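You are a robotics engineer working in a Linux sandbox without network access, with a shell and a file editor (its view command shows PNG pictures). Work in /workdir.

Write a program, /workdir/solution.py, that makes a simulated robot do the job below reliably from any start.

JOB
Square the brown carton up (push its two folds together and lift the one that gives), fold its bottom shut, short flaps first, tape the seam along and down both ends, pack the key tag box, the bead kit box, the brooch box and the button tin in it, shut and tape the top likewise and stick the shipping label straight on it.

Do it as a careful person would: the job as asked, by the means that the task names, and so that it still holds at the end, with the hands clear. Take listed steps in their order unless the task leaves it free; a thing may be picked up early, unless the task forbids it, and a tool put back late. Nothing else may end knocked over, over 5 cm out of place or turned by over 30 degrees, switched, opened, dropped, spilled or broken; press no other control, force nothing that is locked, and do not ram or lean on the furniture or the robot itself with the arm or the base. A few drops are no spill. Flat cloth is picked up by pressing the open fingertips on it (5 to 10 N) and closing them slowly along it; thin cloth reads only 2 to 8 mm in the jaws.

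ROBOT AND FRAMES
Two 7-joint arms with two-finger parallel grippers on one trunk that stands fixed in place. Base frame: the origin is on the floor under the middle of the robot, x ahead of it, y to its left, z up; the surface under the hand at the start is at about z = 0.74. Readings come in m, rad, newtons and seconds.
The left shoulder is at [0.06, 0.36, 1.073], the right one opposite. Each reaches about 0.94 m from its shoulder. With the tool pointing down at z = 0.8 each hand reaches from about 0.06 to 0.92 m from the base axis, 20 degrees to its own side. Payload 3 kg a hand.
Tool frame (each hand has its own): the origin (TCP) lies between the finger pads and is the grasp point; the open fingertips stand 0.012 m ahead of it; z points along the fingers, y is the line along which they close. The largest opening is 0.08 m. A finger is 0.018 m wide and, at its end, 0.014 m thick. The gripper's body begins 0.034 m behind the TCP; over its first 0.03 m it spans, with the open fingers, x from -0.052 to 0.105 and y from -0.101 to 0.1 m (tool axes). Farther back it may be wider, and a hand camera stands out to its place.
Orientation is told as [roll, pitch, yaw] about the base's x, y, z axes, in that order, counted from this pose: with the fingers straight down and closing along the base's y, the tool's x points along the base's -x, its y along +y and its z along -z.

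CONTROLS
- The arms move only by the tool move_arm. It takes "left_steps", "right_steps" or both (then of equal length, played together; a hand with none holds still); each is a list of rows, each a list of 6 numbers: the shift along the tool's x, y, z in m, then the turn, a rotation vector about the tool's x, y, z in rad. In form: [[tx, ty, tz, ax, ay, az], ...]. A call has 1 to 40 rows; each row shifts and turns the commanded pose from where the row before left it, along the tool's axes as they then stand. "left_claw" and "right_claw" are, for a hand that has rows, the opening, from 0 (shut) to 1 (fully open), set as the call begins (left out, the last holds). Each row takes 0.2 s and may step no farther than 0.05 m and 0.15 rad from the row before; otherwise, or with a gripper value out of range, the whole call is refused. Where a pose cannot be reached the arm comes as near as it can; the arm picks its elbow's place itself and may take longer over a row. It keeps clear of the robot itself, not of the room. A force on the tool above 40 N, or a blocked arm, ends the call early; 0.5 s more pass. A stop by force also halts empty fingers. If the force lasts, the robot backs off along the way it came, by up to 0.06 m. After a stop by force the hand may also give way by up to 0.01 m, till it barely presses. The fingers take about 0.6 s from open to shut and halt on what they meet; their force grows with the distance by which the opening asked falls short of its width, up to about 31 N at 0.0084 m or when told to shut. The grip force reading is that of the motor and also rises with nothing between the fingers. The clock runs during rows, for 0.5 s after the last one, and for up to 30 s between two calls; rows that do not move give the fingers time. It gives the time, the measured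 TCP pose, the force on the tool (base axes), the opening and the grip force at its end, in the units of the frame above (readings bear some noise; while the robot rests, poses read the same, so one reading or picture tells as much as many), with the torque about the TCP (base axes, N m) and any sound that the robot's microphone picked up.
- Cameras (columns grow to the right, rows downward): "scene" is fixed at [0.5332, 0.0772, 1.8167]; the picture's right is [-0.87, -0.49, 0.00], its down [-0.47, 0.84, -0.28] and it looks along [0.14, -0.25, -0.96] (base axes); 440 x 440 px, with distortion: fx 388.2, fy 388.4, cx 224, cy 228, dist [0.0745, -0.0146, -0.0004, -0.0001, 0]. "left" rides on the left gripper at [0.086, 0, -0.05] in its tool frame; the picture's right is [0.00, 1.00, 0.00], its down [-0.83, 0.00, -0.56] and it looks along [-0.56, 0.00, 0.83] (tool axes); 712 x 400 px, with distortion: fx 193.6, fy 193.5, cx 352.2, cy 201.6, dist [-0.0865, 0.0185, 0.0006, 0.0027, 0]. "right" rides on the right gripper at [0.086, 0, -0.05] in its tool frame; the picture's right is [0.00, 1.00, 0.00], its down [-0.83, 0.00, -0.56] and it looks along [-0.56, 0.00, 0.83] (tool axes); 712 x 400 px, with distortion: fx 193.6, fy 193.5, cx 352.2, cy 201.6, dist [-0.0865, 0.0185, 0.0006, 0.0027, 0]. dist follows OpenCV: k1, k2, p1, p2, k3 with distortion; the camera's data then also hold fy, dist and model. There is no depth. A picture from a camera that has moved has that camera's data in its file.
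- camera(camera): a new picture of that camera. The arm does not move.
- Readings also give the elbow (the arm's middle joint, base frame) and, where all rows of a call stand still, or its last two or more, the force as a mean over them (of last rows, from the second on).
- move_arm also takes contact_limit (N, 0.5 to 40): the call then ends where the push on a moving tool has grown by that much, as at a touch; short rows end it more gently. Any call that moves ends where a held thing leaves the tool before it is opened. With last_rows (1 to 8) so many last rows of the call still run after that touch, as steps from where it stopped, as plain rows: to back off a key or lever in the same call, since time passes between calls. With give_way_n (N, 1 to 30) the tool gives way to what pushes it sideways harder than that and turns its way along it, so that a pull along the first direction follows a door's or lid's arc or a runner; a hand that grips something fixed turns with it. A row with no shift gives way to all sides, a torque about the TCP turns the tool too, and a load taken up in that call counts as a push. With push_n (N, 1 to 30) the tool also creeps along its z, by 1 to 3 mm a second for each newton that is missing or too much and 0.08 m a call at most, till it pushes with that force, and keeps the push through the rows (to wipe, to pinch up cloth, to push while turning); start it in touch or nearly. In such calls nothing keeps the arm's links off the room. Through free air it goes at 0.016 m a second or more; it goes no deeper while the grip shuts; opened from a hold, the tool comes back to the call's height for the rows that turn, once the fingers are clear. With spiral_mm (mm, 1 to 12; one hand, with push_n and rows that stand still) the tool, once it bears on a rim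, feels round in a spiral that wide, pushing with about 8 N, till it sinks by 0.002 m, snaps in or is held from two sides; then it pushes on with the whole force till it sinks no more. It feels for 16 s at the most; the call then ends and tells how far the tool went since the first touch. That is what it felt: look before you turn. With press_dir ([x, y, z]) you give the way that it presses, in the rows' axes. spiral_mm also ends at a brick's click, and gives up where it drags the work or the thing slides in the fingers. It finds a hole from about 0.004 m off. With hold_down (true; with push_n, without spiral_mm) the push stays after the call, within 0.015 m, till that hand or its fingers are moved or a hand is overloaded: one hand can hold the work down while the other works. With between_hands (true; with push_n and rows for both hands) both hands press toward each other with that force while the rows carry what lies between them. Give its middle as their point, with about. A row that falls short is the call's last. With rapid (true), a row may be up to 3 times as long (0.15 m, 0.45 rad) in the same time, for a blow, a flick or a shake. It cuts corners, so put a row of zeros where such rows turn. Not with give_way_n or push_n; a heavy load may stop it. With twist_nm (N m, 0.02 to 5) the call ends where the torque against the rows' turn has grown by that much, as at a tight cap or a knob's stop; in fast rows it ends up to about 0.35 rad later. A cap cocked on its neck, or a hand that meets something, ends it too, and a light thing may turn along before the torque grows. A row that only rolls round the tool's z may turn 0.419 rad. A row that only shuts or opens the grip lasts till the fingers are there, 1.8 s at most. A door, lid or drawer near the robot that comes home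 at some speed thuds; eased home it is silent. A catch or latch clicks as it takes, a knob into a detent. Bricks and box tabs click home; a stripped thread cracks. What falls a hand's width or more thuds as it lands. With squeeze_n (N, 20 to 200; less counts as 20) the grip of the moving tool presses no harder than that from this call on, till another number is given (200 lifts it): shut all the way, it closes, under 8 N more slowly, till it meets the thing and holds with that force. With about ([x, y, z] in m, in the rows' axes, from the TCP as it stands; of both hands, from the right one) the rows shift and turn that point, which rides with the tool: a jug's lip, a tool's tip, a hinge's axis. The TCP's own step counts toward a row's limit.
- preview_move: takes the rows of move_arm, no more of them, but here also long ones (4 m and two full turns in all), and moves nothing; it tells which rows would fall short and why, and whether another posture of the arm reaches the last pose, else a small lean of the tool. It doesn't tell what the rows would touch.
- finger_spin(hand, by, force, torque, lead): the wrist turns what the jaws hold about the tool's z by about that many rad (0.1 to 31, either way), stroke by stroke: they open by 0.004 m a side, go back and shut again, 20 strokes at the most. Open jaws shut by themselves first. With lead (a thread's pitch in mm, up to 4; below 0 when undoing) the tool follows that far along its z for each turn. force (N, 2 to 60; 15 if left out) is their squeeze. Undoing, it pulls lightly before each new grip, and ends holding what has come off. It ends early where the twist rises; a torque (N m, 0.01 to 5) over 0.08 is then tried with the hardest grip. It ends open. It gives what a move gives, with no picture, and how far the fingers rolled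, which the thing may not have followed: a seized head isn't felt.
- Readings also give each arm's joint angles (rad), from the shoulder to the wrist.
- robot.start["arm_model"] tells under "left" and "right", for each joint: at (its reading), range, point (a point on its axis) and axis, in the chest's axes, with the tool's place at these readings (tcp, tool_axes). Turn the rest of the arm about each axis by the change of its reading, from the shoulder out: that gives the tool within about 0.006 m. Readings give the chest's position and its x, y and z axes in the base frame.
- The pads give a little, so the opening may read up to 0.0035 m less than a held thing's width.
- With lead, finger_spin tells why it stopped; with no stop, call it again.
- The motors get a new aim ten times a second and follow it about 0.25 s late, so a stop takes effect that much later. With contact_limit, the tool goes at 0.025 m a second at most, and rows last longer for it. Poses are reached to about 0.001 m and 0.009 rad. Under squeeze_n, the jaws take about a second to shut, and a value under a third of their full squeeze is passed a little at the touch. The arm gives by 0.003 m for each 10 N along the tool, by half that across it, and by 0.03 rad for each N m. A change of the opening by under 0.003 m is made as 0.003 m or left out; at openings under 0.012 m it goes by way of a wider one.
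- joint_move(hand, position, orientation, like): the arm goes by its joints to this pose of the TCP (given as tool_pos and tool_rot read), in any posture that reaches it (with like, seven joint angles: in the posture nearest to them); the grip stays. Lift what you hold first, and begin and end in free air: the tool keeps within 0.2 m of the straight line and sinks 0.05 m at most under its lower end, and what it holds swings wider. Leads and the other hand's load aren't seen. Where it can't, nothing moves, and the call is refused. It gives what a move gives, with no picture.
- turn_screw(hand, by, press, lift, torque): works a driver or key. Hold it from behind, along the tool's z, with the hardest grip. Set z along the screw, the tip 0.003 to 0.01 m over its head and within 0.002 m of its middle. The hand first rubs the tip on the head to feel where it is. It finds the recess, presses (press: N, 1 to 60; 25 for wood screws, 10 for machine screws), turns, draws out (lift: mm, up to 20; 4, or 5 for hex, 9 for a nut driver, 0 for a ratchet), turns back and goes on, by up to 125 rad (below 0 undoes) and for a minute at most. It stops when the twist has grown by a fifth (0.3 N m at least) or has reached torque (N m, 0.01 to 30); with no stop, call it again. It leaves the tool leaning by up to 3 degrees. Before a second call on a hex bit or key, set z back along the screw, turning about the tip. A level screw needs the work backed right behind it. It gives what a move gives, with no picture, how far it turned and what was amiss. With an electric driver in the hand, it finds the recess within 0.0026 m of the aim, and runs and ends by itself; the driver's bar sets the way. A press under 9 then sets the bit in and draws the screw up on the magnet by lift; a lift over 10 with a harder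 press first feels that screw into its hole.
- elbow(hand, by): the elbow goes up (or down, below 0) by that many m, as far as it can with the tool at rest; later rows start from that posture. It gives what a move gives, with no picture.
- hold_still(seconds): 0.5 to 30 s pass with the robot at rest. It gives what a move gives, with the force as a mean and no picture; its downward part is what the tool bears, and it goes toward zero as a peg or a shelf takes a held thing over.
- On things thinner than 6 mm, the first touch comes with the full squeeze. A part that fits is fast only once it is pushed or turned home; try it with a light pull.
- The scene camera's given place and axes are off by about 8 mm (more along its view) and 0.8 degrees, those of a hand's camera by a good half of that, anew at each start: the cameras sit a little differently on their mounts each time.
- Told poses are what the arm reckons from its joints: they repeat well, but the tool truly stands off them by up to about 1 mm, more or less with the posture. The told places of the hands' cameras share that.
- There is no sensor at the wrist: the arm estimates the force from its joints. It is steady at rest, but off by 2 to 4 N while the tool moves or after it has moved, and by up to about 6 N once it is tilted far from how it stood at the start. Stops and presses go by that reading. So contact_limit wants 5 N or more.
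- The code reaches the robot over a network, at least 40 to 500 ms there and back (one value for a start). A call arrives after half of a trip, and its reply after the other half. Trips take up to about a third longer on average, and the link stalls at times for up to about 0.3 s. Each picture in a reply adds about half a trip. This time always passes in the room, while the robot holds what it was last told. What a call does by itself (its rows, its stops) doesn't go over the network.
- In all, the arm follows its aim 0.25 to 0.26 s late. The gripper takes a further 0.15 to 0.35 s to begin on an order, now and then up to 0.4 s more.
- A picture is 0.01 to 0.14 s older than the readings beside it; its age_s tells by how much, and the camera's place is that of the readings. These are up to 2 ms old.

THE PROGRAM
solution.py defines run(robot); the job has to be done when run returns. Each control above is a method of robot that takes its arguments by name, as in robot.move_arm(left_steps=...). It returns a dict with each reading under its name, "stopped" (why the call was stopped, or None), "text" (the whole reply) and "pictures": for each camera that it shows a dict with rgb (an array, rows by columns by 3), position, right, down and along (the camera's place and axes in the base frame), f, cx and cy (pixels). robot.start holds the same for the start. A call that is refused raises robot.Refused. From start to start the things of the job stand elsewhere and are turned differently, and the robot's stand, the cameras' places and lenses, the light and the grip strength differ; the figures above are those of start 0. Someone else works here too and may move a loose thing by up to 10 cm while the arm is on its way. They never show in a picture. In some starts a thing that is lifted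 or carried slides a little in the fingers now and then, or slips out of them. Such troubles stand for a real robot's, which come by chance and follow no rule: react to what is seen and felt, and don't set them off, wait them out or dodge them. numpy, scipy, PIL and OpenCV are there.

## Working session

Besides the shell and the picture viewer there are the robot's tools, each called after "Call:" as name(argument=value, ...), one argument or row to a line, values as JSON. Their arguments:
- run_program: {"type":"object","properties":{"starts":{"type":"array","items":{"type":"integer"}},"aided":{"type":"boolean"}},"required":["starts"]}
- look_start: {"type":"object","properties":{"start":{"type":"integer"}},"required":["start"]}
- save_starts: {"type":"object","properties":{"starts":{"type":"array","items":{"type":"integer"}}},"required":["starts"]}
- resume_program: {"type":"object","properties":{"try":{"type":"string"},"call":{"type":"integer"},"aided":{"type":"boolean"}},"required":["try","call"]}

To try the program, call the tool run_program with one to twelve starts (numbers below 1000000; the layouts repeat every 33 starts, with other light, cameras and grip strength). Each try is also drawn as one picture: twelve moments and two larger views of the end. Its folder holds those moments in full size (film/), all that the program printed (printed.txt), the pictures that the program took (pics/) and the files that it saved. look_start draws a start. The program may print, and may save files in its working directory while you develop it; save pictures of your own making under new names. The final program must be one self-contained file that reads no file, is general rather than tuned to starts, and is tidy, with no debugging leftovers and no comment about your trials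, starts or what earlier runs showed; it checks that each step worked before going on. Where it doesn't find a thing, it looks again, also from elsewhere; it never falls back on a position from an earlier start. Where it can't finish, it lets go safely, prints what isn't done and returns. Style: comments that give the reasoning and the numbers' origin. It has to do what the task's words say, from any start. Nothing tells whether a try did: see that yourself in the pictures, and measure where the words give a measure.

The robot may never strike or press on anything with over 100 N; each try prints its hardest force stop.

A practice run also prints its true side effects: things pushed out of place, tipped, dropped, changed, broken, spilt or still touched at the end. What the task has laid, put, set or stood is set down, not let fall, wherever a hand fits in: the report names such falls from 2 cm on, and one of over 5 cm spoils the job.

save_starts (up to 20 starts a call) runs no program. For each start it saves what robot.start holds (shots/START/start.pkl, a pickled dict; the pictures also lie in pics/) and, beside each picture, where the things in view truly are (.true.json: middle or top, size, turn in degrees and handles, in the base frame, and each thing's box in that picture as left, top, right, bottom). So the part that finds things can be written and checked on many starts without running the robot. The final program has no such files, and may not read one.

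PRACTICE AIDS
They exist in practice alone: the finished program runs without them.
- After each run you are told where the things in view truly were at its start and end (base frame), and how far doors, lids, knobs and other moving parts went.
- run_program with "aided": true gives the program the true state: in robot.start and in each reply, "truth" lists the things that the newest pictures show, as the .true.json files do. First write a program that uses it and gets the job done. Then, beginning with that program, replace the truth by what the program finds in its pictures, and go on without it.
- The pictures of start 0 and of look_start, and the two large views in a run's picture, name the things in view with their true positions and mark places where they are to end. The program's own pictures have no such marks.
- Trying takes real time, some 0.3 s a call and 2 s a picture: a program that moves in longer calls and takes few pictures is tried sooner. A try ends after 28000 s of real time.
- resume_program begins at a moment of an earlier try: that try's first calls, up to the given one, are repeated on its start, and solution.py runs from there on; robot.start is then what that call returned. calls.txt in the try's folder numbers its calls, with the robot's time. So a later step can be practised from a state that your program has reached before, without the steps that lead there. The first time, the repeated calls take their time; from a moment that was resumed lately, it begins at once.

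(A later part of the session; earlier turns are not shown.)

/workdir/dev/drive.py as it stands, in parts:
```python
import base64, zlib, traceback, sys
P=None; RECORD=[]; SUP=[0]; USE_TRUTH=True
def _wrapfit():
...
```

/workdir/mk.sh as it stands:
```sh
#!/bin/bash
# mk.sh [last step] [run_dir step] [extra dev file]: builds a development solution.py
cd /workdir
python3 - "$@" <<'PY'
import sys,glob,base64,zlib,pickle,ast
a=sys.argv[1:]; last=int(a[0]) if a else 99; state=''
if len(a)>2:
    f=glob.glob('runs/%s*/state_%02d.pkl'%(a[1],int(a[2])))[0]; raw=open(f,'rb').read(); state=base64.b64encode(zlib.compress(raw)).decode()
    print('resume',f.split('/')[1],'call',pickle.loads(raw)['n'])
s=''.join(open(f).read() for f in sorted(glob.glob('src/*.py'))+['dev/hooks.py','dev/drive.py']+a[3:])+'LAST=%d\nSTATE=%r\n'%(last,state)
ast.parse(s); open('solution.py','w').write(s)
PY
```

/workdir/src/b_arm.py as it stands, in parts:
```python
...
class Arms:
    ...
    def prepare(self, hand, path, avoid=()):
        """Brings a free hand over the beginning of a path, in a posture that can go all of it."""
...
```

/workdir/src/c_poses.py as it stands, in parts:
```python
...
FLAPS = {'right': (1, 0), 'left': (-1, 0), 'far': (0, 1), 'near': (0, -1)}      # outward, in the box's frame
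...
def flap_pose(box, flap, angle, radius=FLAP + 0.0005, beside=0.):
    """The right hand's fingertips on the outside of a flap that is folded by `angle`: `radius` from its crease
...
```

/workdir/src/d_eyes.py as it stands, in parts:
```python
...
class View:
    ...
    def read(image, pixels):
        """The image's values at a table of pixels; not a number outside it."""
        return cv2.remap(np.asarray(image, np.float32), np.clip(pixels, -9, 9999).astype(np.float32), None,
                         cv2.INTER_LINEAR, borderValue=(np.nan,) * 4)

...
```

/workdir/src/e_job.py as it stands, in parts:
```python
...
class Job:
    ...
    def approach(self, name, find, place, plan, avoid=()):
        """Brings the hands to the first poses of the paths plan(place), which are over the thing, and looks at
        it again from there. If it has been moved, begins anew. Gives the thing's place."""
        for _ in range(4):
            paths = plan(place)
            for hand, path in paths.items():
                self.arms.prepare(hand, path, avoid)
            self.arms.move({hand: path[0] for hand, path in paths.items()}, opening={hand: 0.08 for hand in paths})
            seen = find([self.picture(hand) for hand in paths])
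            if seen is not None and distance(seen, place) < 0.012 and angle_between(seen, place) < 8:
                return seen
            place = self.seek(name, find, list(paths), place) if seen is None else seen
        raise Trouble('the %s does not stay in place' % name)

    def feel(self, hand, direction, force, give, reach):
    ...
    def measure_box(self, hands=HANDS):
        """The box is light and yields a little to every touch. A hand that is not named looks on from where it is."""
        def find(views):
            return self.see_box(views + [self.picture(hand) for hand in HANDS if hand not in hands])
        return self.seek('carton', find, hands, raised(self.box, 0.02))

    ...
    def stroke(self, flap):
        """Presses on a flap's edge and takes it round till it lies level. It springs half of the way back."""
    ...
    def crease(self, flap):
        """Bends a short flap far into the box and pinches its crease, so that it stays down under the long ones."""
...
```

View /workdir/tmp/a.png

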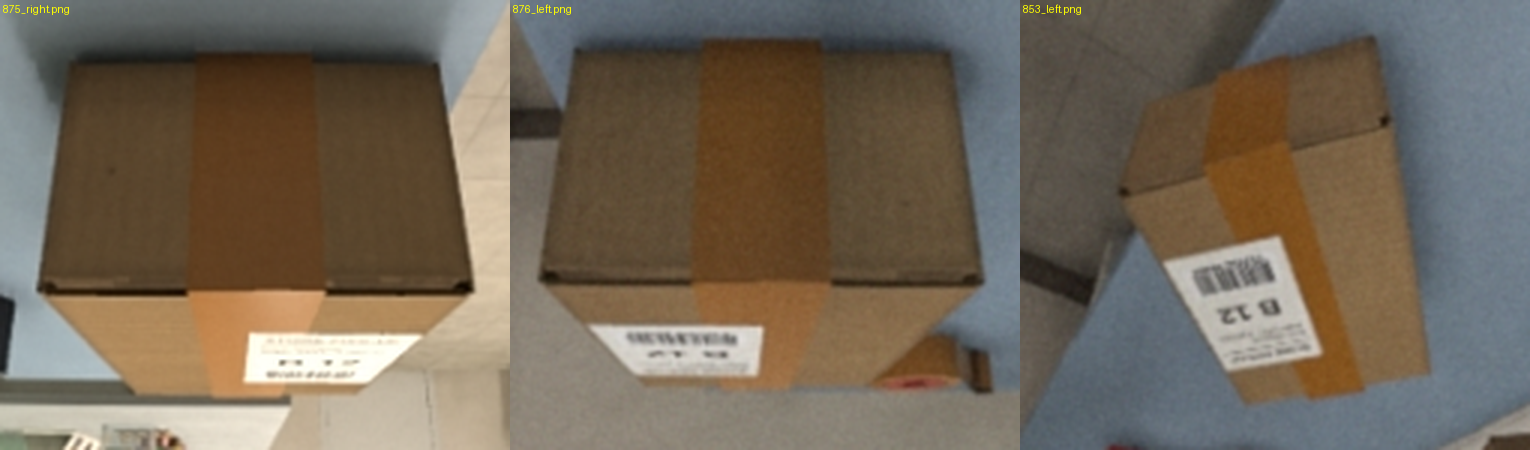

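```bash
cd /workdir && python3 - <<'EOF'
import re
p='src/e_job.py'; s=open(p).read()
s=s.replace("""            for _ in range(4):
                if self.flaps[number] >= least:
                    break
                self.arms.prepare('right', [flap_pose(self.box, flap, angle) for angle in (0, 45, 90, 0)])
                self.stroke(flap)
                if FLAPS[flap][0]:
                    self.crease(flap)
                self.flaps[number] = rest
                self.measure_box(['right'])
            else:
""","""            for _ in range(4):
                self.arms.prepare('right', [flap_pose(self.box, flap, angle) for angle in (0, 45, 90, 0)])
                self.stroke(flap)
                if FLAPS[flap][0]:
                    self.crease(flap)
                self.flaps[number] = rest
                self.measure_box(['right'])
                if self.flaps[number] >= least:
                    break
            else:
""")
open(p,'w').write(s)
p='dev/drive.py'; s=open(p).read()
s=s.replace("USE_TRUTH=True","USE_TRUTH=False")
open(p,'w').write(s)
EOF
./mk.sh
```

```text
(no output)
```

Call:
run_program(
  starts=[9,18,4,19,22,24],
  aided=true,
)

```text
start 9: the program ran to its end; ended at 394 s after 165 calls; force stops 1, the hardest at 48 N; side effects: order carton back bottom is still touched; picture: runs/106_start9/film.png
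truly, at the start (base frame, m): brown carton middle [0.622, -0.173, 0.742], turned 17.0 degrees; key tag box middle [0.607, 0.346, 0.754], turned -96.0 degrees; brown carton inside top [0.635, -0.215, 0.818], turned 17.0 degrees; bead kit box middle [0.54, 0.166, 0.757], turned 138.0 degrees; brooch box middle [0.694, 0.132, 0.756], turned 110.0 degrees; button tin middle [0.498, -0.017, 0.754], turned 19.0 degrees; shipping label middle [0.781, 0.131, 0.815], turned -94.0 degrees; brown carton left wall middle [0.589, -0.183, 0.748], turned to 2.0 degrees (shut 90.0, open 0.0); brown carton left bottom flap middle [0.613, -0.264, 0.748], turned to 0.0 degrees (shut 90.0, open 0.0); brown carton left top flap middle [0.564, -0.101, 0.748], turned to 0.0 degrees (shut 90.0, open 0.0); brown carton front bottom flap middle [0.648, -0.258, 0.742], turned to 0.0 degrees (shut 90.0, open 0.0); brown carton front top flap middle [0.597, -0.088, 0.742], turned to 0.0 degrees (shut 90.0, open 0.0); label feeder middle [0.807, 0.129, 0.777], turned -94.0 degrees; brown carton back top flap middle [0.741, -0.045, 0.751], turned to 0.0 degrees (shut 90.0, open 0.0); brown carton back wall middle [0.766, -0.13, 0.751], turned to 178.0 degrees (shut 90.0, open 0.0); red tape gun middle [0.641, -0.468, 0.769], turned 16.0 degrees
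truly, at the end (base frame, m): brown carton middle [0.444, -0.099, 0.866], turned -86.0 degrees; key tag box middle [0.607, 0.346, 0.754], turned -96.0 degrees; brown carton inside top [0.52, -0.093, 0.911], turned -86.0 degrees; bead kit box middle [0.661, 0.24, 0.757], turned -180.0 degrees; brooch box middle [0.78, 0.319, 0.756], turned 90.0 degrees; button tin middle [0.501, 0.28, 0.754], turned 24.0 degrees; shipping label middle [0.781, 0.131, 0.815], turned -94.0 degrees; brown carton back bottom flap middle [0.597, -0.089, 0.955], turned to 0.1 degrees (shut 90.0, open 0.0); brown carton right bottom flap middle [0.526, -0.173, 0.933], turned to 57.7 degrees (shut 90.0, open 0.0); brown carton back wall middle [0.597, -0.089, 0.866], turned to 90.5 degrees (shut 90.0, open 0.0); brown carton left bottom flap middle [0.515, -0.02, 0.914], turned to 88.4 degrees (shut 90.0, open 0.0); brown carton front bottom flap middle [0.443, -0.099, 0.955], turned to -1.0 degrees (shut 90.0, open 0.0); brown carton left wall middle [0.512, 0.018, 0.866], turned to 89.5 degrees (shut 90.0, open 0.0); brown carton right wall middle [0.528, -0.205, 0.866], turned to 89.5 degrees (shut 90.0, open 0.0); brown carton back top flap middle [0.601, -0.089, 0.778], turned to -6.3 degrees (shut 90.0, open 0.0); brown carton left top flap middle [0.512, 0.018, 0.781], turned to 0.1 degrees (shut 90.0, open 0.0)
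truly, parts that move: brown carton left wall turns from 90 (shut) to 0 (open) degrees: 2 at the start, 2 to 135 on the way, 89.5 at the end; brown carton left bottom flap turns from 90 (shut) to 0 (open) degrees: 0 at the start, 0 to 148.2 on the way, 88.4 at the end; brown carton left top flap turns from 90 (shut) to 0 (open) degrees: 0 at the start, 0 to 0.4 on the way, 0.1 at the end; brown carton front bottom flap turns from 90 (shut) to 0 (open) degrees: 0 at the start, -1 to 0.1 on the way, -1 at the end; brown carton front top flap turns from 90 (shut) to 0 (open) degrees: 0 at the start, -1.3 to 0.9 on the way, 0.5 at the end; brown carton back top flap turns from 90 (shut) to 0 (open) degrees: 0 at the start, -6.3 to 2.6 on the way, -6.3 at the end; brown carton back wall turns from 90 (shut) to 0 (open) degrees: 178 at the start, 45 to 178 on the way, 90.5 at the end; brown carton right top flap turns from 90 (shut) to 0 (open) degrees: -0 at the start, -0.1 to 0.5 on the way, 0.5 at the end
FAILED folding the bottom Trouble('stopped in row 10 (right hand): the force on the tool passed its limit at 48 N (the readings are from after the stop); the commanded pose is

start 18: the program ran to its end; ended at 137 s after 68 calls; force stops 0; side effects: none; picture: runs/106_start18/film.png
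truly, at the start (base frame, m): key tag box middle [0.496, 0.105, 0.754], turned 123.0 degrees; brown carton inside top [0.709, -0.038, 0.818], turned -177.0 degrees; bead kit box middle [0.536, 0.214, 0.757], turned 97.0 degrees; brooch box middle [0.605, 0.191, 0.756], turned 95.0 degrees; button tin middle [0.641, 0.284, 0.754], turned -106.0 degrees; shipping label middle [0.76, 0.14, 0.815], turned -90.0 degrees; brown carton back top flap middle [0.566, -0.178, 0.751], turned to 0.0 degrees (shut 90.0, open 0.0); brown carton back wall middle [0.562, -0.089, 0.751], turned to 178.0 degrees (shut 90.0, open 0.0); brown carton back bottom flap middle [0.557, 0.0, 0.751], turned to 0.0 degrees (shut 90.0, open 0.0); brown carton right bottom flap middle [0.522, -0.006, 0.744], turned to -0.0 degrees (shut 90.0, open 0.0); brown carton front top flap middle [0.715, -0.171, 0.742], turned to 0.0 degrees (shut 90.0, open 0.0); label feeder middle [0.786, 0.14, 0.777], turned -90.0 degrees; brown carton left top flap middle [0.75, -0.165, 0.748], turned to 0.0 degrees (shut 90.0, open 0.0); brown carton left wall middle [0.746, -0.08, 0.748], turned to 2.0 degrees (shut 90.0, open 0.0); brown carton front bottom flap middle [0.707, 0.007, 0.742], turned to 0.0 degrees (shut 90.0, open 0.0); red tape gun middle [0.639, -0.456, 0.769], turned 10.0 degrees
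truly, at the end (base frame, m): key tag box middle [0.639, 0.38, 0.754], turned -180.0 degrees; brown carton inside top [0.538, -0.016, 0.819], turned -119.0 degrees; bead kit box middle [0.538, 0.24, 0.757], turned 180.0 degrees; brooch box middle [0.541, 0.34, 0.756], turned 90.0 degrees; button tin middle [0.641, 0.284, 0.754], turned -106.0 degrees; shipping label middle [0.76, 0.14, 0.815], turned -90.0 degrees; brown carton back top flap middle [0.584, -0.212, 0.751], turned to 0.5 degrees (shut 90.0, open 0.0); brown carton right top flap middle [0.564, -0.241, 0.744], turned to -0.1 degrees (shut 90.0, open 0.0); brown carton back wall middle [0.506, -0.169, 0.751], turned to 178.0 degrees (shut 90.0, open 0.0); brown carton front top flap middle [0.656, -0.08, 0.742], turned to 0.0 degrees (shut 90.0, open 0.0); brown carton left top flap middle [0.669, -0.048, 0.748], turned to 0.0 degrees (shut 90.0, open 0.0); brown carton front bottom flap middle [0.5, 0.005, 0.742], turned to 0.0 degrees (shut 90.0, open 0.0); brown carton left bottom flap middle [0.52, 0.034, 0.748], turned to 0.4 degrees (shut 90.0, open 0.0); brown carton left wall middle [0.594, -0.007, 0.748], turned to 2.0 degrees (shut 90.0, open 0.0); brown carton back bottom flap middle [0.428, -0.127, 0.751], turned to 0.5 degrees (shut 90.0, open 0.0); red tape gun middle [0.639, -0.456, 0.769], turned 10.0 degrees
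truly, parts that move: brown carton back top flap turns from 90 (shut) to 0 (open) degrees: 0 at the start, 0 to 0.6 on the way, 0.5 at the end; brown carton back wall turns from 90 (shut) to 0 (open) degrees: 178 at the start, 178 to 178 on the way, 178 at the end; brown carton back bottom flap turns from 90 (shut) to 0 (open) degrees: 0 at the start, 0 to 0.6 on the way, 0.5 at the end; brown carton right bottom flap turns from 90 (shut) to 0 (open) degrees: -0 at the start, -0 to -0 on the way, -0 at the end; brown carton front top flap turns from 90 (shut) to 0 (open) degrees: 0 at the start, 0 to 0 on the way, 0 at the end; brown carton left top flap turns from 90 (shut) to 0 (open) degrees: 0 at the start, 0 to 0 on the way, 0 at the end; brown carton left wall turns from 90 (shut) to 0 (open) degrees: 2 at the start, 2 to 2 on the way, 2 at the end; brown carton front bottom flap turns from 90 (shut) to 0 (open) degrees: 0 at the start, 0 to 0 on the way, 0 at the end
FAILED making room Trouble('the left hand fell short')

start 4: the program ran to its end; ended at 303 s after 154 calls; force stops 2, the hardest at 42 N; side effects: order carton left bottom is still touched; picture: runs/106_start4/film.png
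truly, at the start (base frame, m): brown carton middle [0.578, -0.154, 0.742], turned -99.0 degrees; key tag box middle [0.502, 0.026, 0.754], turned -16.0 degrees; brown carton inside top [0.533, -0.147, 0.818], turned -99.0 degrees; bead kit box middle [0.46, 0.125, 0.757], turned -90.0 degrees; brooch box middle [0.652, 0.025, 0.756], turned 80.0 degrees; button tin middle [0.568, 0.123, 0.754], turned 123.0 degrees; shipping label middle [0.746, 0.017, 0.815], turned -105.0 degrees; brown carton back wall middle [0.554, -0.302, 0.751], turned to 178.0 degrees (shut 90.0, open 0.0); brown carton back top flap middle [0.642, -0.316, 0.751], turned to 0.0 degrees (shut 90.0, open 0.0); brown carton back bottom flap middle [0.467, -0.288, 0.751], turned to 0.0 degrees (shut 90.0, open 0.0); brown carton front top flap middle [0.665, -0.168, 0.742], turned to 0.0 degrees (shut 90.0, open 0.0); brown carton left wall middle [0.583, -0.119, 0.748], turned to 2.0 degrees (shut 90.0, open 0.0); brown carton front bottom flap middle [0.49, -0.14, 0.742], turned to 0.0 degrees (shut 90.0, open 0.0); brown carton left top flap middle [0.667, -0.132, 0.748], turned to 0.0 degrees (shut 90.0, open 0.0); label feeder middle [0.771, 0.01, 0.777], turned -105.0 degrees; red tape gun middle [0.596, -0.574, 0.769], turned 10.0 degrees
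truly, at the end (base frame, m): brown carton middle [0.46, -0.098, 0.867], turned -85.0 degrees; key tag box middle [0.493, 0.261, 0.754], turned 0.0 degrees; brown carton inside top [0.536, -0.091, 0.911], turned -85.0 degrees; bead kit box middle [0.455, 0.36, 0.757], turned 0.0 degrees; brooch box middle [0.723, 0.2, 0.756], turned 90.0 degrees; button tin middle [0.628, 0.219, 0.754], turned 120.0 degrees; shipping label middle [0.746, 0.017, 0.815], turned -105.0 degrees; brown carton left bottom flap middle [0.529, -0.021, 0.912], turned to 91.8 degrees (shut 90.0, open 0.0); brown carton left wall middle [0.527, 0.017, 0.866], turned to 87.4 degrees (shut 90.0, open 0.0); brown carton back bottom flap middle [0.615, -0.091, 0.955], turned to -1.5 degrees (shut 90.0, open 0.0); brown carton back wall middle [0.614, -0.091, 0.867], turned to 92.6 degrees (shut 90.0, open 0.0); brown carton front bottom flap middle [0.46, -0.098, 0.955], turned to 0.1 degrees (shut 90.0, open 0.0); brown carton left top flap middle [0.527, 0.017, 0.782], turned to -0.0 degrees (shut 90.0, open 0.0); brown carton right bottom flap middle [0.545, -0.168, 0.915], turned to 87.9 degrees (shut 90.0, open 0.0); brown carton front top flap middle [0.461, -0.098, 0.778], turned to 1.1 degrees (shut 90.0, open 0.0); brown carton right wall middle [0.547, -0.206, 0.867], turned to 87.4 degrees (shut 90.0, open 0.0)
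truly, parts that move: brown carton back wall turns from 90 (shut) to 0 (open) degrees: 178 at the start, 45 to 178 on the way, 92.6 at the end; brown carton back top flap turns from 90 (shut) to 0 (open) degrees: 0 at the start, -0.2 to 1.2 on the way, 1.1 at the end; brown carton back bottom flap turns from 90 (shut) to 0 (open) degrees: 0 at the start, -1.5 to 0 on the way, -1.5 at the end; brown carton front top flap turns from 90 (shut) to 0 (open) degrees: 0 at the start, 0 to 1.2 on the way, 1.1 at the end; brown carton left wall turns from 90 (shut) to 0 (open) degrees: 2 at the start, 2 to 135 on the way, 87.4 at the end; brown carton front bottom flap turns from 90 (shut) to 0 (open) degrees: 0 at the start, 0 to 0.1 on the way, 0.1 at the end; brown carton left top flap turns from 90 (shut) to 0 (open) degrees: 0 at the start, 0 to 0 on the way, -0 at the end; brown carton left bottom flap turns from 90 (shut) to 0 (open) degrees: 0 at the start, 0 to 97 on the way, 91.8 at the end
FAILED folding the bottom Trouble('stopped in row 1 (right hand): the force on the tool passed its limit at 42 N (the readings are from after the stop); the commanded pose is n

start 19: the program ran to its end; ended at 311 s after 136 calls; force stops 1, the hardest at 44 N; side effects: order carton right bottom is still touched; picture: runs/106_start19/film.png
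truly, at the start (base frame, m): brown carton middle [0.616, -0.253, 0.742], turned -77.0 degrees; key tag box middle [0.531, -0.008, 0.754], turned -65.0 degrees; brown carton inside top [0.572, -0.263, 0.818], turned -77.0 degrees; bead kit box middle [0.541, 0.203, 0.757], turned -135.0 degrees; brooch box middle [0.617, 0.103, 0.756], turned -2.0 degrees; button tin middle [0.64, -0.046, 0.754], turned -79.0 degrees; shipping label middle [0.82, -0.062, 0.815], turned -71.0 degrees; brown carton left bottom flap middle [0.525, -0.238, 0.748], turned to 0.0 degrees (shut 90.0, open 0.0); brown carton front bottom flap middle [0.529, -0.273, 0.742], turned to 0.0 degrees (shut 90.0, open 0.0); brown carton back bottom flap middle [0.563, -0.419, 0.751], turned to 0.0 degrees (shut 90.0, open 0.0); brown carton left wall middle [0.608, -0.219, 0.748], turned to 2.0 degrees (shut 90.0, open 0.0); brown carton back wall middle [0.65, -0.399, 0.751], turned to 178.0 degrees (shut 90.0, open 0.0); label feeder middle [0.844, -0.053, 0.777], turned -71.0 degrees; brown carton left top flap middle [0.69, -0.199, 0.748], turned to 0.0 degrees (shut 90.0, open 0.0); brown carton front top flap middle [0.702, -0.233, 0.742], turned to 0.0 degrees (shut 90.0, open 0.0); brown carton back top flap middle [0.736, -0.378, 0.751], turned to 0.0 degrees (shut 90.0, open 0.0)
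truly, at the end (base frame, m): brown carton middle [0.518, -0.116, 0.866], turned -84.0 degrees; key tag box middle [0.661, 0.239, 0.754], turned 0.0 degrees; brown carton inside top [0.595, -0.108, 0.911], turned -84.0 degrees; bead kit box middle [0.54, 0.239, 0.757], turned -180.0 degrees; brooch box middle [0.779, 0.22, 0.756], turned -90.0 degrees; button tin middle [0.782, 0.12, 0.754], turned -80.0 degrees; shipping label middle [0.82, -0.062, 0.815], turned -71.0 degrees; brown carton right bottom flap middle [0.604, -0.184, 0.912], turned to 91.3 degrees (shut 90.0, open 0.0); brown carton right wall middle [0.607, -0.222, 0.866], turned to 87.4 degrees (shut 90.0, open 0.0); brown carton back bottom flap middle [0.672, -0.106, 0.955], turned to -0.7 degrees (shut 90.0, open 0.0); brown carton back wall middle [0.672, -0.106, 0.866], turned to 92.6 degrees (shut 90.0, open 0.0); brown carton front bottom flap middle [0.518, -0.116, 0.955], turned to 0.1 degrees (shut 90.0, open 0.0); brown carton back top flap middle [0.671, -0.106, 0.778], turned to 0.7 degrees (shut 90.0, open 0.0); brown carton front top flap middle [0.519, -0.116, 0.778], turned to 1.0 degrees (shut 90.0, open 0.0); brown carton left bottom flap middle [0.583, 0.0, 0.951], turned to -0.0 degrees (shut 90.0, open 0.0); brown carton left wall middle [0.583, 0.0, 0.866], turned to 87.4 degrees (shut 90.0, open 0.0)
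truly, parts that move: brown carton left bottom flap turns from 90 (shut) to 0 (open) degrees: 0 at the start, 0 to 0 on the way, -0 at the end; brown carton front bottom flap turns from 90 (shut) to 0 (open) degrees: 0 at the start, 0 to 0.1 on the way, 0.1 at the end; brown carton back bottom flap turns from 90 (shut) to 0 (open) degrees: 0 at the start, -0.7 to 0 on the way, -0.7 at the end; brown carton left wall turns from 90 (shut) to 0 (open) degrees: 2 at the start, 2 to 135 on the way, 87.4 at the end; brown carton back wall turns from 90 (shut) to 0 (open) degrees: 178 at the start, 45 to 178 on the way, 92.6 at the end; brown carton left top flap turns from 90 (shut) to 0 (open) degrees: 0 at the start, 0 to 0 on the way, -0 at the end; brown carton front top flap turns from 90 (shut) to 0 (open) degrees: 0 at the start, 0 to 1.3 on the way, 1 at the end; brown carton back top flap turns from 90 (shut) to 0 (open) degrees: 0 at the start, -0.6 to 0.7 on the way, 0.7 at the end
FAILED folding the bottom Trouble('stopped in row 1 (right hand): the force on the tool passed its limit at 44 N (the readings are from after the stop); the commanded pose is n

start 22: the program ran to its end; ended at 99 s after 41 calls; force stops 0; side effects: none; picture: runs/106_start22/film.png
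truly, at the start (base frame, m): brown carton middle [0.625, -0.259, 0.742], turned -107.0 degrees; key tag box middle [0.592, -0.057, 0.754], turned -94.0 degrees; brown carton inside top [0.582, -0.246, 0.818], turned -107.0 degrees; bead kit box middle [0.511, -0.003, 0.757], turned 90.0 degrees; brooch box middle [0.635, 0.088, 0.756], turned 129.0 degrees; button tin middle [0.708, -0.091, 0.754], turned 103.0 degrees; shipping label middle [0.803, -0.114, 0.815], turned -88.0 degrees; brown carton back bottom flap middle [0.496, -0.377, 0.751], turned to 0.0 degrees (shut 90.0, open 0.0); brown carton back wall middle [0.581, -0.402, 0.751], turned to 178.0 degrees (shut 90.0, open 0.0); brown carton back top flap middle [0.666, -0.428, 0.751], turned to 0.0 degrees (shut 90.0, open 0.0); brown carton front bottom flap middle [0.54, -0.233, 0.742], turned to 0.0 degrees (shut 90.0, open 0.0); red tape gun middle [0.658, -0.61, 0.769], turned 15.0 degrees; brown carton left bottom flap middle [0.554, -0.201, 0.748], turned to 0.0 degrees (shut 90.0, open 0.0); brown carton left wall middle [0.635, -0.225, 0.748], turned to 2.0 degrees (shut 90.0, open 0.0); brown carton front top flap middle [0.71, -0.285, 0.742], turned to 0.0 degrees (shut 90.0, open 0.0); brown carton left top flap middle [0.716, -0.25, 0.748], turned to 0.0 degrees (shut 90.0, open 0.0)
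truly, at the end (base frame, m): brown carton middle [0.625, -0.259, 0.742], turned -107.0 degrees; key tag box middle [0.592, -0.057, 0.754], turned -94.0 degrees; brown carton inside top [0.582, -0.246, 0.818], turned -107.0 degrees; bead kit box middle [0.511, -0.003, 0.757], turned 90.0 degrees; brooch box middle [0.635, 0.088, 0.756], turned 129.0 degrees; button tin middle [0.708, -0.091, 0.754], turned 103.0 degrees; shipping label middle [0.803, -0.114, 0.815], turned -88.0 degrees; brown carton back top flap middle [0.666, -0.428, 0.751], turned to 0.0 degrees (shut 90.0, open 0.0); brown carton back wall middle [0.581, -0.402, 0.751], turned to 178.0 degrees (shut 90.0, open 0.0); brown carton back bottom flap middle [0.496, -0.377, 0.751], turned to 0.0 degrees (shut 90.0, open 0.0); red tape gun middle [0.658, -0.61, 0.769], turned 15.0 degrees; brown carton front top flap middle [0.71, -0.285, 0.742], turned to 0.0 degrees (shut 90.0, open 0.0); brown carton left top flap middle [0.716, -0.25, 0.748], turned to 0.0 degrees (shut 90.0, open 0.0); brown carton left wall middle [0.635, -0.225, 0.748], turned to 2.0 degrees (shut 90.0, open 0.0); brown carton front bottom flap middle [0.54, -0.233, 0.742], turned to 0.0 degrees (shut 90.0, open 0.0)
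truly, parts that move: brown carton back bottom flap turns from 90 (shut) to 0 (open) degrees: 0 at the start, 0 to 0 on the way, 0 at the end; brown carton back wall turns from 90 (shut) to 0 (open) degrees: 178 at the start, 178 to 178 on the way, 178 at the end; brown carton back top flap turns from 90 (shut) to 0 (open) degrees: 0 at the start, 0 to 0 on the way, 0 at the end; brown carton front bottom flap turns from 90 (shut) to 0 (open) degrees: 0 at the start, 0 to 0 on the way, 0 at the end; brown carton left bottom flap turns from 90 (shut) to 0 (open) degrees: 0 at the start, 0 to 0 on the way, 0 at the end; brown carton left wall turns from 90 (shut) to 0 (open) degrees: 2 at the start, 2 to 2 on the way, 2 at the end; brown carton front top flap turns from 90 (shut) to 0 (open) degrees: 0 at the start, 0 to 0 on the way, 0 at the end; brown carton left top flap turns from 90 (shut) to 0 (open) degrees: 0 at the start, 0 to 0 on the way, 0 at the end
FAILED looking at the table Trouble('not to be seen: tape gun')

start 24: the program ran to its end; ended at 249 s after 114 calls; force stops 1, the hardest at 47 N; side effects: order carton right bottom is still touched; picture: runs/106_start24/film.png
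truly, at the start (base frame, m): brown carton middle [0.699, -0.113, 0.742], turned -114.0 degrees; key tag box middle [0.556, 0.239, 0.754], turned -166.0 degrees; brown carton inside top [0.658, -0.095, 0.818], turned -114.0 degrees; bead kit box middle [0.554, 0.092, 0.757], turned 32.0 degrees; brooch box middle [0.767, 0.21, 0.756], turned -55.0 degrees; button tin middle [0.699, 0.064, 0.754], turned -104.0 degrees; shipping label middle [0.858, 0.01, 0.815], turned -71.0 degrees; brown carton back bottom flap middle [0.556, -0.213, 0.751], turned to 0.0 degrees (shut 90.0, open 0.0); brown carton back wall middle [0.637, -0.25, 0.751], turned to 178.0 degrees (shut 90.0, open 0.0); brown carton front bottom flap middle [0.618, -0.077, 0.742], turned to 0.0 degrees (shut 90.0, open 0.0); brown carton back top flap middle [0.718, -0.287, 0.751], turned to 0.0 degrees (shut 90.0, open 0.0); brown carton left bottom flap middle [0.636, -0.046, 0.748], turned to 0.0 degrees (shut 90.0, open 0.0); brown carton left wall middle [0.713, -0.081, 0.748], turned to 2.0 degrees (shut 90.0, open 0.0); brown carton front top flap middle [0.78, -0.15, 0.742], turned to 0.0 degrees (shut 90.0, open 0.0); red tape gun middle [0.689, -0.485, 0.769], turned 23.0 degrees; brown carton left top flap middle [0.791, -0.116, 0.748], turned to 0.0 degrees (shut 90.0, open 0.0)
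truly, at the end (base frame, m): brown carton middle [0.529, -0.093, 0.868], turned -85.0 degrees; key tag box middle [0.556, 0.239, 0.754], turned -166.0 degrees; brown carton inside top [0.605, -0.087, 0.913], turned -85.0 degrees; bead kit box middle [0.546, 0.339, 0.757], turned 0.0 degrees; brooch box middle [0.767, 0.21, 0.756], turned -55.0 degrees; button tin middle [0.665, 0.26, 0.754], turned -134.0 degrees; shipping label middle [0.858, 0.01, 0.815], turned -71.0 degrees; brown carton right bottom flap middle [0.613, -0.164, 0.913], turned to 90.5 degrees (shut 90.0, open 0.0); brown carton right wall middle [0.615, -0.201, 0.866], turned to 87.4 degrees (shut 90.0, open 0.0); brown carton back bottom flap middle [0.683, -0.088, 0.957], turned to -1.5 degrees (shut 90.0, open 0.0); brown carton back wall middle [0.682, -0.086, 0.868], turned to 92.6 degrees (shut 90.0, open 0.0); brown carton right top flap middle [0.615, -0.2, 0.781], turned to -0.0 degrees (shut 90.0, open 0.0); brown carton front bottom flap middle [0.529, -0.094, 0.957], turned to 0.0 degrees (shut 90.0, open 0.0); brown carton back top flap middle [0.682, -0.085, 0.779], turned to 0.4 degrees (shut 90.0, open 0.0); brown carton front top flap middle [0.529, -0.092, 0.779], turned to 0.9 degrees (shut 90.0, open 0.0); brown carton left bottom flap middle [0.596, 0.02, 0.954], turned to 0.3 degrees (shut 90.0, open 0.0)
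truly, parts that move: brown carton back bottom flap turns from 90 (shut) to 0 (open) degrees: 0 at the start, -1.5 to 0 on the way, -1.5 at the end; brown carton back wall turns from 90 (shut) to 0 (open) degrees: 178 at the start, 45 to 178 on the way, 92.6 at the end; brown carton front bottom flap turns from 90 (shut) to 0 (open) degrees: 0 at the start, 0 to 0 on the way, 0 at the end; brown carton back top flap turns from 90 (shut) to 0 (open) degrees: 0 at the start, -0.2 to 0.9 on the way, 0.4 at the end; brown carton left bottom flap turns from 90 (shut) to 0 (open) degrees: 0 at the start, 0 to 0.4 on the way, 0.3 at the end; brown carton left wall turns from 90 (shut) to 0 (open) degrees: 2 at the start, 2 to 135 on the way, 86.8 at the end; brown carton front top flap turns from 90 (shut) to 0 (open) degrees: 0 at the start, 0 to 1.1 on the way, 0.9 at the end; brown carton left top flap turns from 90 (shut) to 0 (open) degrees: 0 at the start, 0 to 0 on the way, -0 at the end
FAILED folding the bottom Trouble('stopped in row 1 (right hand): the force on the tool passed its limit at 47 N (the readings are from after the stop); the commanded pose is n
```

```bash
cd /workdir; for s in 9 4 19 24; do echo "=== $s"; grep -n -A200 "STEP 3" runs/106_start$s/log.txt | grep -v "^.*TRUTH" | tail -22 | cut -c1-170; done
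```

```text
=== 9
140-#140 t342  R [0.465 -0.239 1.18] F[0 0.5 -0.5] w0.0303 
141-#141 t343  R [0.465 -0.239 1.18] F[0 0.7 -0.4] w0.0797 
142-  SEE#143 box at [0.565 -0.091 -85.162] skew 1 flaps [88 3 -3 0] e -0.9 0.5 0.6 s0.62 true z0.866 [58 -0 -1 0] walls [87 93 87]
143-#144 t350  R [0.572 0.023 1.099] F[-0.9 -0.3 -0.3] w0.0797 
144-#145 t352  R [0.572 0.02 1.019] F[-0.1 1.5 -0.5] w0.0000 
145-#146 t353  R [0.572 0.021 1.004] F[0.9 0.9 8.4] w0.0000 
146-#147 t357  R [0.578 -0.053 0.926] F[-0.8 2.2 3.8] w0.0000 
147-#148 t359  R [0.576 -0.014 0.989] F[-0.7 0.9 -0.6] w0.0000 
148-#149 t360  R [0.571 0.03 0.96] F[-1.3 0.5 -1.2] w0.0299 
149-#150 t363  R [0.573 0.011 0.913] F[-0.6 0.4 5.2] w0.0299 
150-#151 t364  R [0.573 0.018 0.912] F[-0.4 -0.4 6.5] w0.0134 
151-#152 t370 hold_still 
152-#153 t372  R [0.573 0.011 0.911] F[0.8 0.8 1.8] w0.0306 
153-#154 t373  R [0.572 0.015 0.945] F[0.1 0.6 -1.9] w0.0304 
154-#155 t379  R [0.46 -0.24 1.179] F[-0.7 1.6 -0.7] w0.0304 
155-#156 t381  R [0.46 -0.24 1.179] F[-1 1.4 -1.1] w0.0801 
156-  SEE#158 box at [0.568 -0.088 -85.88] skew 1 flaps [88 88 -4 -1] e -1.2 0.6 0.5 s0.66 true z0.866 [58 109 -1 -1] walls [87 93 87]
157-#159 t387  R [0.64 -0.085 1.098] F[-0.7 0.6 -1.1] w0.0801 
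158-#160 t388  R [0.651 -0.082 1.02] F[-0.7 1.1 -0.1] w0.0500 
159-#161 t390  R [0.652 -0.082 1.005] F[-0.8 1 10.8] w0.0500 
160-#162 t392  R [0.602 -0.084 1.005] F[-0.7 0.3 9.6] w0.0500 >> stopped in row 10 (right hand): the force on the tool passed its limit at 48 N (the readings are from aft
161-FAILED folding the bottom Trouble('stopped in row 10 (right hand): the force on the tool passed its limit at 48 N (the readings are from after the stop); the commande
=== 4
132-#130 t260  R [0.562 -0.21 1.004] F[0.5 0.7 10.3] w0.0000 
133-#131 t263  R [0.56 -0.136 0.927] F[-0.5 0.2 1.9] w0.0000 
134-#132 t265  R [0.561 -0.175 0.99] F[-0.7 0.6 -0.9] w0.0000 
135-#133 t266  R [0.563 -0.22 0.962] F[-0.9 -0.4 -0.9] w0.0299 
136-#134 t269  R [0.563 -0.2 0.914] F[1.3 0.1 6.2] w0.0299 
137-#135 t270  R [0.562 -0.206 0.912] F[-0.7 2.3 6.6] w0.0139 
138-#136 t276 hold_still 
139-#137 t277  R [0.562 -0.201 0.912] F[-0.4 2.3 0] w0.0306 
140-#138 t278  R [0.562 -0.205 0.946] F[-0.2 0.8 -1.3] w0.0306 
141-#139 t284  R [0.436 -0.25 1.18] F[-1.2 0.3 -0.9] w0.0306 
142-#140 t285  R [0.436 -0.25 1.18] F[-1.2 0.2 -1] w0.0799 
143-  SEE#142 box at [0.536 -0.099 -84.804] skew 1 flaps [88 6 -2 -1] e 1.4 1.8 0.5 s0.63 true z0.866 [107 -0 -2 0] walls [87 93 87]
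144-#143 t286  R [0.436 -0.25 1.18] F[-1.2 0.2 -1] w0.0799 
145-#144 t291 joint_move R [0.542 0.016 1.1] F[-1 0.7 0.3] w0.0799 q[-0.68 0.79 1.71 2 -1.22 1.24 -1.83] 
146-#145 t292  R [0.543 0.008 1.019] F[-1 1.4 -0.1] w0.0000 
147-#146 t293  R [0.543 0.008 1.003] F[-0.1 0.8 9.6] w0.0000 
148-#147 t296  R [0.549 -0.062 0.926] F[-0.8 1 4] w0.0000 
149-#148 t298  R [0.546 -0.022 0.991] F[-0.7 0.4 0.3] w0.0000 
150-#149 t300  R [0.542 0.024 0.961] F[-1.1 -0.3 0.4] w0.0299 
151-#150 t302  R [0.543 0.007 0.927] F[0.4 0.6 37.4] w0.0303 
152-#151 t303  R [0.544 0.012 0.93] F[0.9 -0.5 8.8] w0.0126 >> stopped in row 1 (right hand): the force on the tool passed its limit at 42 N (the readings are from after 
153-FAILED folding the bottom Trouble('stopped in row 1 (right hand): the force on the tool passed its limit at 42 N (the readings are from after the stop); the commanded
=== 19
115-#113 t261  L [0.634 0.019 0.937] F[-2.2 11.5 -0.9] w0.0346 R [0.648 -0.234 0.934] F[-3.7 -10.1 1.8] w0.0351 
116-#114 t264  L [0.632 0.039 0.89] F[-2 2.3 -0.6] w0.0346 R [0.648 -0.254 0.888] F[-2.6 2.6 1.6] w0.0348 
117-#115 t266  L [0.631 0.06 1.04] F[-1.4 2 -2.6] w0.0346 R [0.649 -0.274 1.037] F[-3.2 -0.1 -1.3] w0.0348 
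118-#116 t271  L [0.496 0.042 1.182] F[0.2 0.8 -1.7] w0.0346 
119-#117 t272  R [0.648 -0.274 1.101] F[-1.8 -1 1.5] w0.0348 
120-#118 t277 joint_move R [0.495 -0.26 1.18] F[-2.2 -0.6 -1.7] w0.0348 q[1.29 -0.9 -0.88 2.35 -0.56 1.15 -0.28] 
121-#119 t279  L [0.495 0.041 1.183] F[0.3 0.6 -0.6] w0.0799 R [0.495 -0.26 1.18] F[-2 -0.4 -1.8] w0.0797 
122-  SEE#121 box at [0.598 -0.109 -86.375] skew 1 flaps [2 -0 -2 1] e -1.2 0.9 1.0 s0.78 true z0.866 [-0 -0 0 0] walls [89 91 89]
123-STEP 4 folding the bottom call 121 t279 site [0.6 -0.11]
124-#122 t283  L [0.416 0.322 1.163] F[0.1 0.1 -1.2] w0.0799 
125-#123 t284  L [0.416 0.321 1.163] F[-0.3 -0.1 -1.4] w0.0799 
126-#124 t288  R [0.621 -0.221 1.1] F[-3.4 -1.3 -1.4] w0.0797 
127-#125 t290  R [0.621 -0.22 1.02] F[-0.1 0.1 -2.2] w0.0000 
128-#126 t292  R [0.622 -0.219 1.003] F[-0.9 -0.4 7.3] w0.0000 
129-#127 t295  R [0.616 -0.145 0.926] F[1.4 0.8 2.5] w0.0000 
130-#128 t297  R [0.619 -0.184 0.991] F[-2.7 0.4 -3.8] w0.0000 
131-#129 t298  R [0.622 -0.228 0.961] F[-1.8 -0.1 0] w0.0300 
132-#130 t301  R [0.622 -0.207 0.927] F[-2.2 -1.9 35] w0.0300 
133-#131 t303  R [0.622 -0.213 0.926] F[-1.9 0.2 39] w0.0140 
134-#132 t308 hold_still 
135-#133 t310  R [0.623 -0.212 0.927] F[-1.5 1.8 1.7] w0.0300 >> stopped in row 1 (right hand): the force on the tool passed its limit at 44 N (the readings are from afte
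136-FAILED folding the bottom Trouble('stopped in row 1 (right hand): the force on the tool passed its limit at 44 N (the readings are from after the stop); the commanded
=== 24
93-#91 t200  L [0.589 0.042 0.859] F[-4.1 -2.4 0.1] w0.0350 R [0.591 -0.262 0.858] F[1.7 -0.4 -0.8] w0.0350 
94-#92 t202  L [0.592 0.017 0.859] F[-4.4 9.9 3.7] w0.0349 R [0.592 -0.237 0.86] F[-0.3 -11.8 3.9] w0.0354 
95-#93 t209  L [0.646 0.03 0.934] F[-4.9 7.7 0.5] w0.0350 R [0.657 -0.225 0.935] F[1.9 -11.4 -1.4] w0.0350 
96-#94 t212  L [0.642 0.049 0.888] F[-3.1 -3.3 0.9] w0.0350 R [0.658 -0.245 0.888] F[1.3 0.3 -1.6] w0.0350 
97-#95 t213  L [0.642 0.069 1.038] F[-3.6 -2.4 0.2] w0.0350 R [0.659 -0.264 1.037] F[1.2 0.2 -1.6] w0.0350 
98-#96 t219  L [0.504 0.05 1.18] F[0.4 -1.6 0.8] w0.0350 
99-#97 t220  R [0.659 -0.264 1.1] F[1.3 -0.7 -2.2] w0.0350 
100-#98 t225 joint_move R [0.505 -0.25 1.18] F[0.7 -0.1 -2.1] w0.0350 q[1.32 -0.86 -0.9 2.32 -0.55 1.14 -0.27] 
101-#99 t226  L [0.505 0.05 1.18] F[0.6 -1.2 2.1] w0.0797 R [0.505 -0.25 1.18] F[0.1 -0.1 -1.8] w0.0800 
102-  SEE#101 box at [0.61 -0.1 -87.94] skew -1 flaps [4 5 -0 1] e 0.1 -0.4 0.5 s0.75 true z0.866 [0 0 -0 0] walls [91 89 91]
103-STEP 4 folding the bottom call 101 t226 site [0.61 -0.1]
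104-#102 t229  L [0.424 0.33 1.159] F[0.7 -1.6 1.4] w0.0797 
105-#103 t230  L [0.425 0.33 1.16] F[0.3 -1.5 1.3] w0.0797 
106-#104 t235  R [0.63 -0.213 1.101] F[1.2 1.5 -0.7] w0.0800 
107-#105 t236  R [0.63 -0.209 1.019] F[1.5 0.9 -0.9] w0.0000 
108-#106 t237  R [0.63 -0.208 1.004] F[3.1 1.3 8.9] w0.0000 
109-#107 t241  R [0.628 -0.137 0.927] F[2.2 1.6 1.6] w0.0000 
110-#108 t242  R [0.629 -0.176 0.992] F[1.6 0.7 -1.1] w0.0000 
111-#109 t244  R [0.63 -0.221 0.961] F[1.5 1.2 -1.6] w0.0301 
112-#110 t247  R [0.629 -0.199 0.928] F[1.9 -0.4 35.5] w0.0299 
113-#111 t248  R [0.631 -0.205 0.93] F[1 -1.7 8.7] w0.0384 >> stopped in row 1 (right hand): the force on the tool passed its limit at 47 N (the readings are from after t
114-FAILED folding the bottom Trouble('stopped in row 1 (right hand): the force on the tool passed its limit at 47 N (the readings are from after the stop); the commanded
```

```bash
cd /workdir && tail -22 runs/106_start18/log.txt | cut -c1-200; grep -E "SEE|FAIL" runs/106_start22/log.txt | cut -c1-200
```

```text
  SEE#47 good bead kit box at [0.535 0.213 -83.003] e -0.8 -1.1 -0.0 s1.00
#48 t98  L [0.536 0.213 0.798] F[-0.3 -0.7 0.5] w0.0651 
#49 t100  L [0.536 0.213 0.768] F[-0.7 0.3 1.4] w0.0651 
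#50 t101  L [0.535 0.213 0.768] F[-0.4 -0.6 2] w0.0473 
#51 t103  L [0.535 0.213 0.828] F[-0.5 -1.7 -1.7] w0.0473 
#52 t106  L [0.54 0.24 0.788] F[0.1 -0.8 0.9] w0.0473 
#53 t109  L [0.54 0.24 0.768] F[-0.8 -0.7 3.1] w0.0473 >> stopped in row 8 (left hand): the force on the tool changed by as much as was asked; the commanded pose now lies on the row's line, as far alo
#54 t110  L [0.54 0.24 0.768] F[-0.5 -0.7 2.8] w0.0622 
#55 t111  L [0.54 0.24 0.828] F[0.5 0.1 -0.2] w0.0622 
#56 t114  L [0.54 0.241 1.1] F[0.6 -1.6 0.1] w0.0622 
#57 t117 joint_move L [0.619 0.046 1.1] F[-0.2 -0.5 1.7] w0.0622 q[0.04 0.31 0.55 1.64 -0.17 1.24 -1.22] 
#58 t120  R [0.607 -0.192 1.1] F[-0.6 3.3 1.1] w0.0800 
#59 t122  L [0.664 0.019 0.859] F[-0.9 -0.2 1.7] w0.0800 R [0.606 -0.193 0.859] F[-0.2 -0.9 3] w0.0800 
  SEE#61 flat at [0.637 -0.086 -177.098] s0.71
#62 t125  L [0.665 0.02 0.77] F[0.6 -0.2 1.3] w0.0454 R [0.608 -0.191 0.771] F[-0.1 -1.3 -1] w0.0000 
#63 t127  L [0.667 0.02 0.765] F[-5.6 2.5 16.3] w0.0012 R [0.608 -0.191 0.764] F[-8.1 -3.6 21] w0.0000 
#64 t134  L [0.463 -0.027 0.809] F[0.1 -0.6 1.9] w0.0000 R [0.616 -0.181 0.809] F[-0.1 1 0.6] w0.0000 
#65 t136  L [0.463 -0.027 0.907] F[-0.8 -1.3 1.3] w0.0000 
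FAILED making room Trouble('the left hand fell short') move:291 < prepare:334 < look:937 < seek:951 < drag:1085
  TRUTH#66  bbf=0 btf=0 bw=178 fbf=0 ftf=0 lbf=0 ltf=0 lw=2 gun [0.639, -0.456, 0.769] yaw 10.0 tilt 0
  TRUTH#67  bbf=0 btf=0 bw=178 fbf=0 ftf=0 lbf=0 ltf=0 lw=2 gun [0.639, -0.456, 0.769] yaw 10.0 tilt 0
  TRUTH#68  bbf=0 btf=0 bw=178 fbf=0 ftf=0 lbf=0 ltf=0 lw=2 rtf=-0 gun [0.639, -0.456, 0.769] yaw 10.0 tilt 0
  SEE#19 flat at [0.603 -0.332 -106.765] e 0.4 -0.8 0.2 s0.83
  SEE#19 good bead kit box at [0.513 -0.004 -90.036] e 1.8 -0.6 -0.0 s0.82
  SEE#19 good brooch box at [0.637 0.087 38.744] e 2.4 -1.0 -0.3 s0.90
  SEE#19 good key tag box at [0.594 -0.058 -94.556] e 2.3 -1.1 -0.6 s0.79
  SEE#19 good button tin at [0.71 -0.091 0.063] e 2.2 -0.4 -0.0 s0.98
  SEE#19 gun at None NONE s0.00
  SEE#19 label at [0.805 -0.115 2.034] e 1.6 -0.8 0.0 s0.78
  SEE#38 flat at [0.604 -0.331 -106.79] e 0.7 -0.1 0.2 s0.85
  SEE#38 good bead kit box at [0.513 -0.004 -89.841] e 1.9 -0.7 0.2 s0.79
  SEE#38 good brooch box at [0.637 0.087 38.72] e 2.4 -0.9 -0.3 s0.84
  SEE#38 good key tag box at [0.594 -0.058 -94.223] e 2.5 -0.9 -0.2 s0.76
  SEE#38 good button tin at [0.71 -0.091 0.123] e 1.9 -0.3 0.0 s0.99
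  SEE#38 gun at None NONE s0.00
  SEE#38 label at [0.805 -0.114 2.021] e 1.7 -0.3 0.0 s0.82
FAILED looking at the table Trouble('not to be seen: tape gun') survey:1019 < run:1618
```

```bash
cd /workdir && sed -n 118,142p runs/106_start9/log.txt | cut -c1-260; ls runs/106_start9/pics | tail -12
```

```text
#118 t279  L [0.603 0.059 0.887] F[-1.5 0.5 -2.2] w0.0348 R [0.618 -0.235 0.887] F[-2.5 -1.8 0.3] w0.0354 
#119 t281  L [0.602 0.079 1.037] F[-0.5 1 -0.8] w0.0348 R [0.619 -0.254 1.038] F[0.8 -1.5 0.4] w0.0354 
#120 t282  L [0.602 0.079 1.1] F[-1 -0.9 -0.7] w0.0348 
#121 t288 joint_move L [0.465 0.06 1.18] F[-0.2 -0.2 -0.1] w0.0348 q[1.88 -0.81 -1 2.23 -0.73 1.11 0.2] 
#122 t294  R [0.465 -0.24 1.18] F[-1.1 0.8 0.3] w0.0354 
#123 t295  L [0.465 0.06 1.18] F[0.1 -0.8 -0.7] w0.0801 R [0.465 -0.24 1.18] F[-1.1 0.7 0.4] w0.0797 
  SEE#125 box at [0.57 -0.09 -87.838] skew -1 flaps [2 2 -1 1] e -1.0 -0.1 0.6 s0.80 true z0.866 [-0 0 0 0] walls [91 89 91]
STEP 4 folding the bottom call 125 t295 site [0.57 -0.09]
#126 t298  L [0.465 0.06 1.18] F[0.2 -0.8 -0.8] w0.0801 
#127 t306 joint_move L [0.385 0.34 1.16] F[0.4 0.1 0.8] w0.0801 q[-2.17 1.28 2.42 2.63 -0.58 1.35 -0.33] 
#128 t307  L [0.385 0.34 1.16] F[0.5 0.1 0.8] w0.0801 
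#129 t312  R [0.591 -0.202 1.1] F[-1.9 0.3 -1.2] w0.0797 
#130 t314  R [0.591 -0.199 1.019] F[-0.3 0.9 1.1] w0.0000 
#131 t315  R [0.592 -0.199 1.004] F[-1.2 1.5 10] w0.0000 
#132 t319  R [0.589 -0.126 0.927] F[0.3 1.4 2.4] w0.0000 
#133 t321  R [0.59 -0.165 0.99] F[0.2 2.2 -0.9] w0.0000 
#134 t322  R [0.591 -0.21 0.961] F[-0.2 2 -0.8] w0.0299 
#135 t325  R [0.592 -0.188 0.928] F[-1.6 0.2 31.6] w0.0298 
#136 t327  R [0.594 -0.196 0.927] F[-0.8 -0.9 36.8] w0.0133 
#137 t333 hold_still 
#138 t334  R [0.593 -0.188 0.927] F[-0.3 0.4 31.6] w0.0299 
#139 t336  R [0.591 -0.194 0.946] F[0.5 0.3 0.1] w0.0303 
#140 t342  R [0.465 -0.239 1.18] F[0 0.5 -0.5] w0.0303 
#141 t343  R [0.465 -0.239 1.18] F[0 0.7 -0.4] w0.0797 
  SEE#143 box at [0.565 -0.091 -85.162] skew 1 flaps [88 3 -3 0] e -0.9 0.5 0.6 s0.62 true z0.866 [58 -0 -1 0] walls [87 93 87]
176_left.json
176_left.png
192_right.json
192_right.png
193_left.json
193_left.png
199_scene.json
199_scene.png
200_left.json
200_left.png
201_right.json
201_right.png
```

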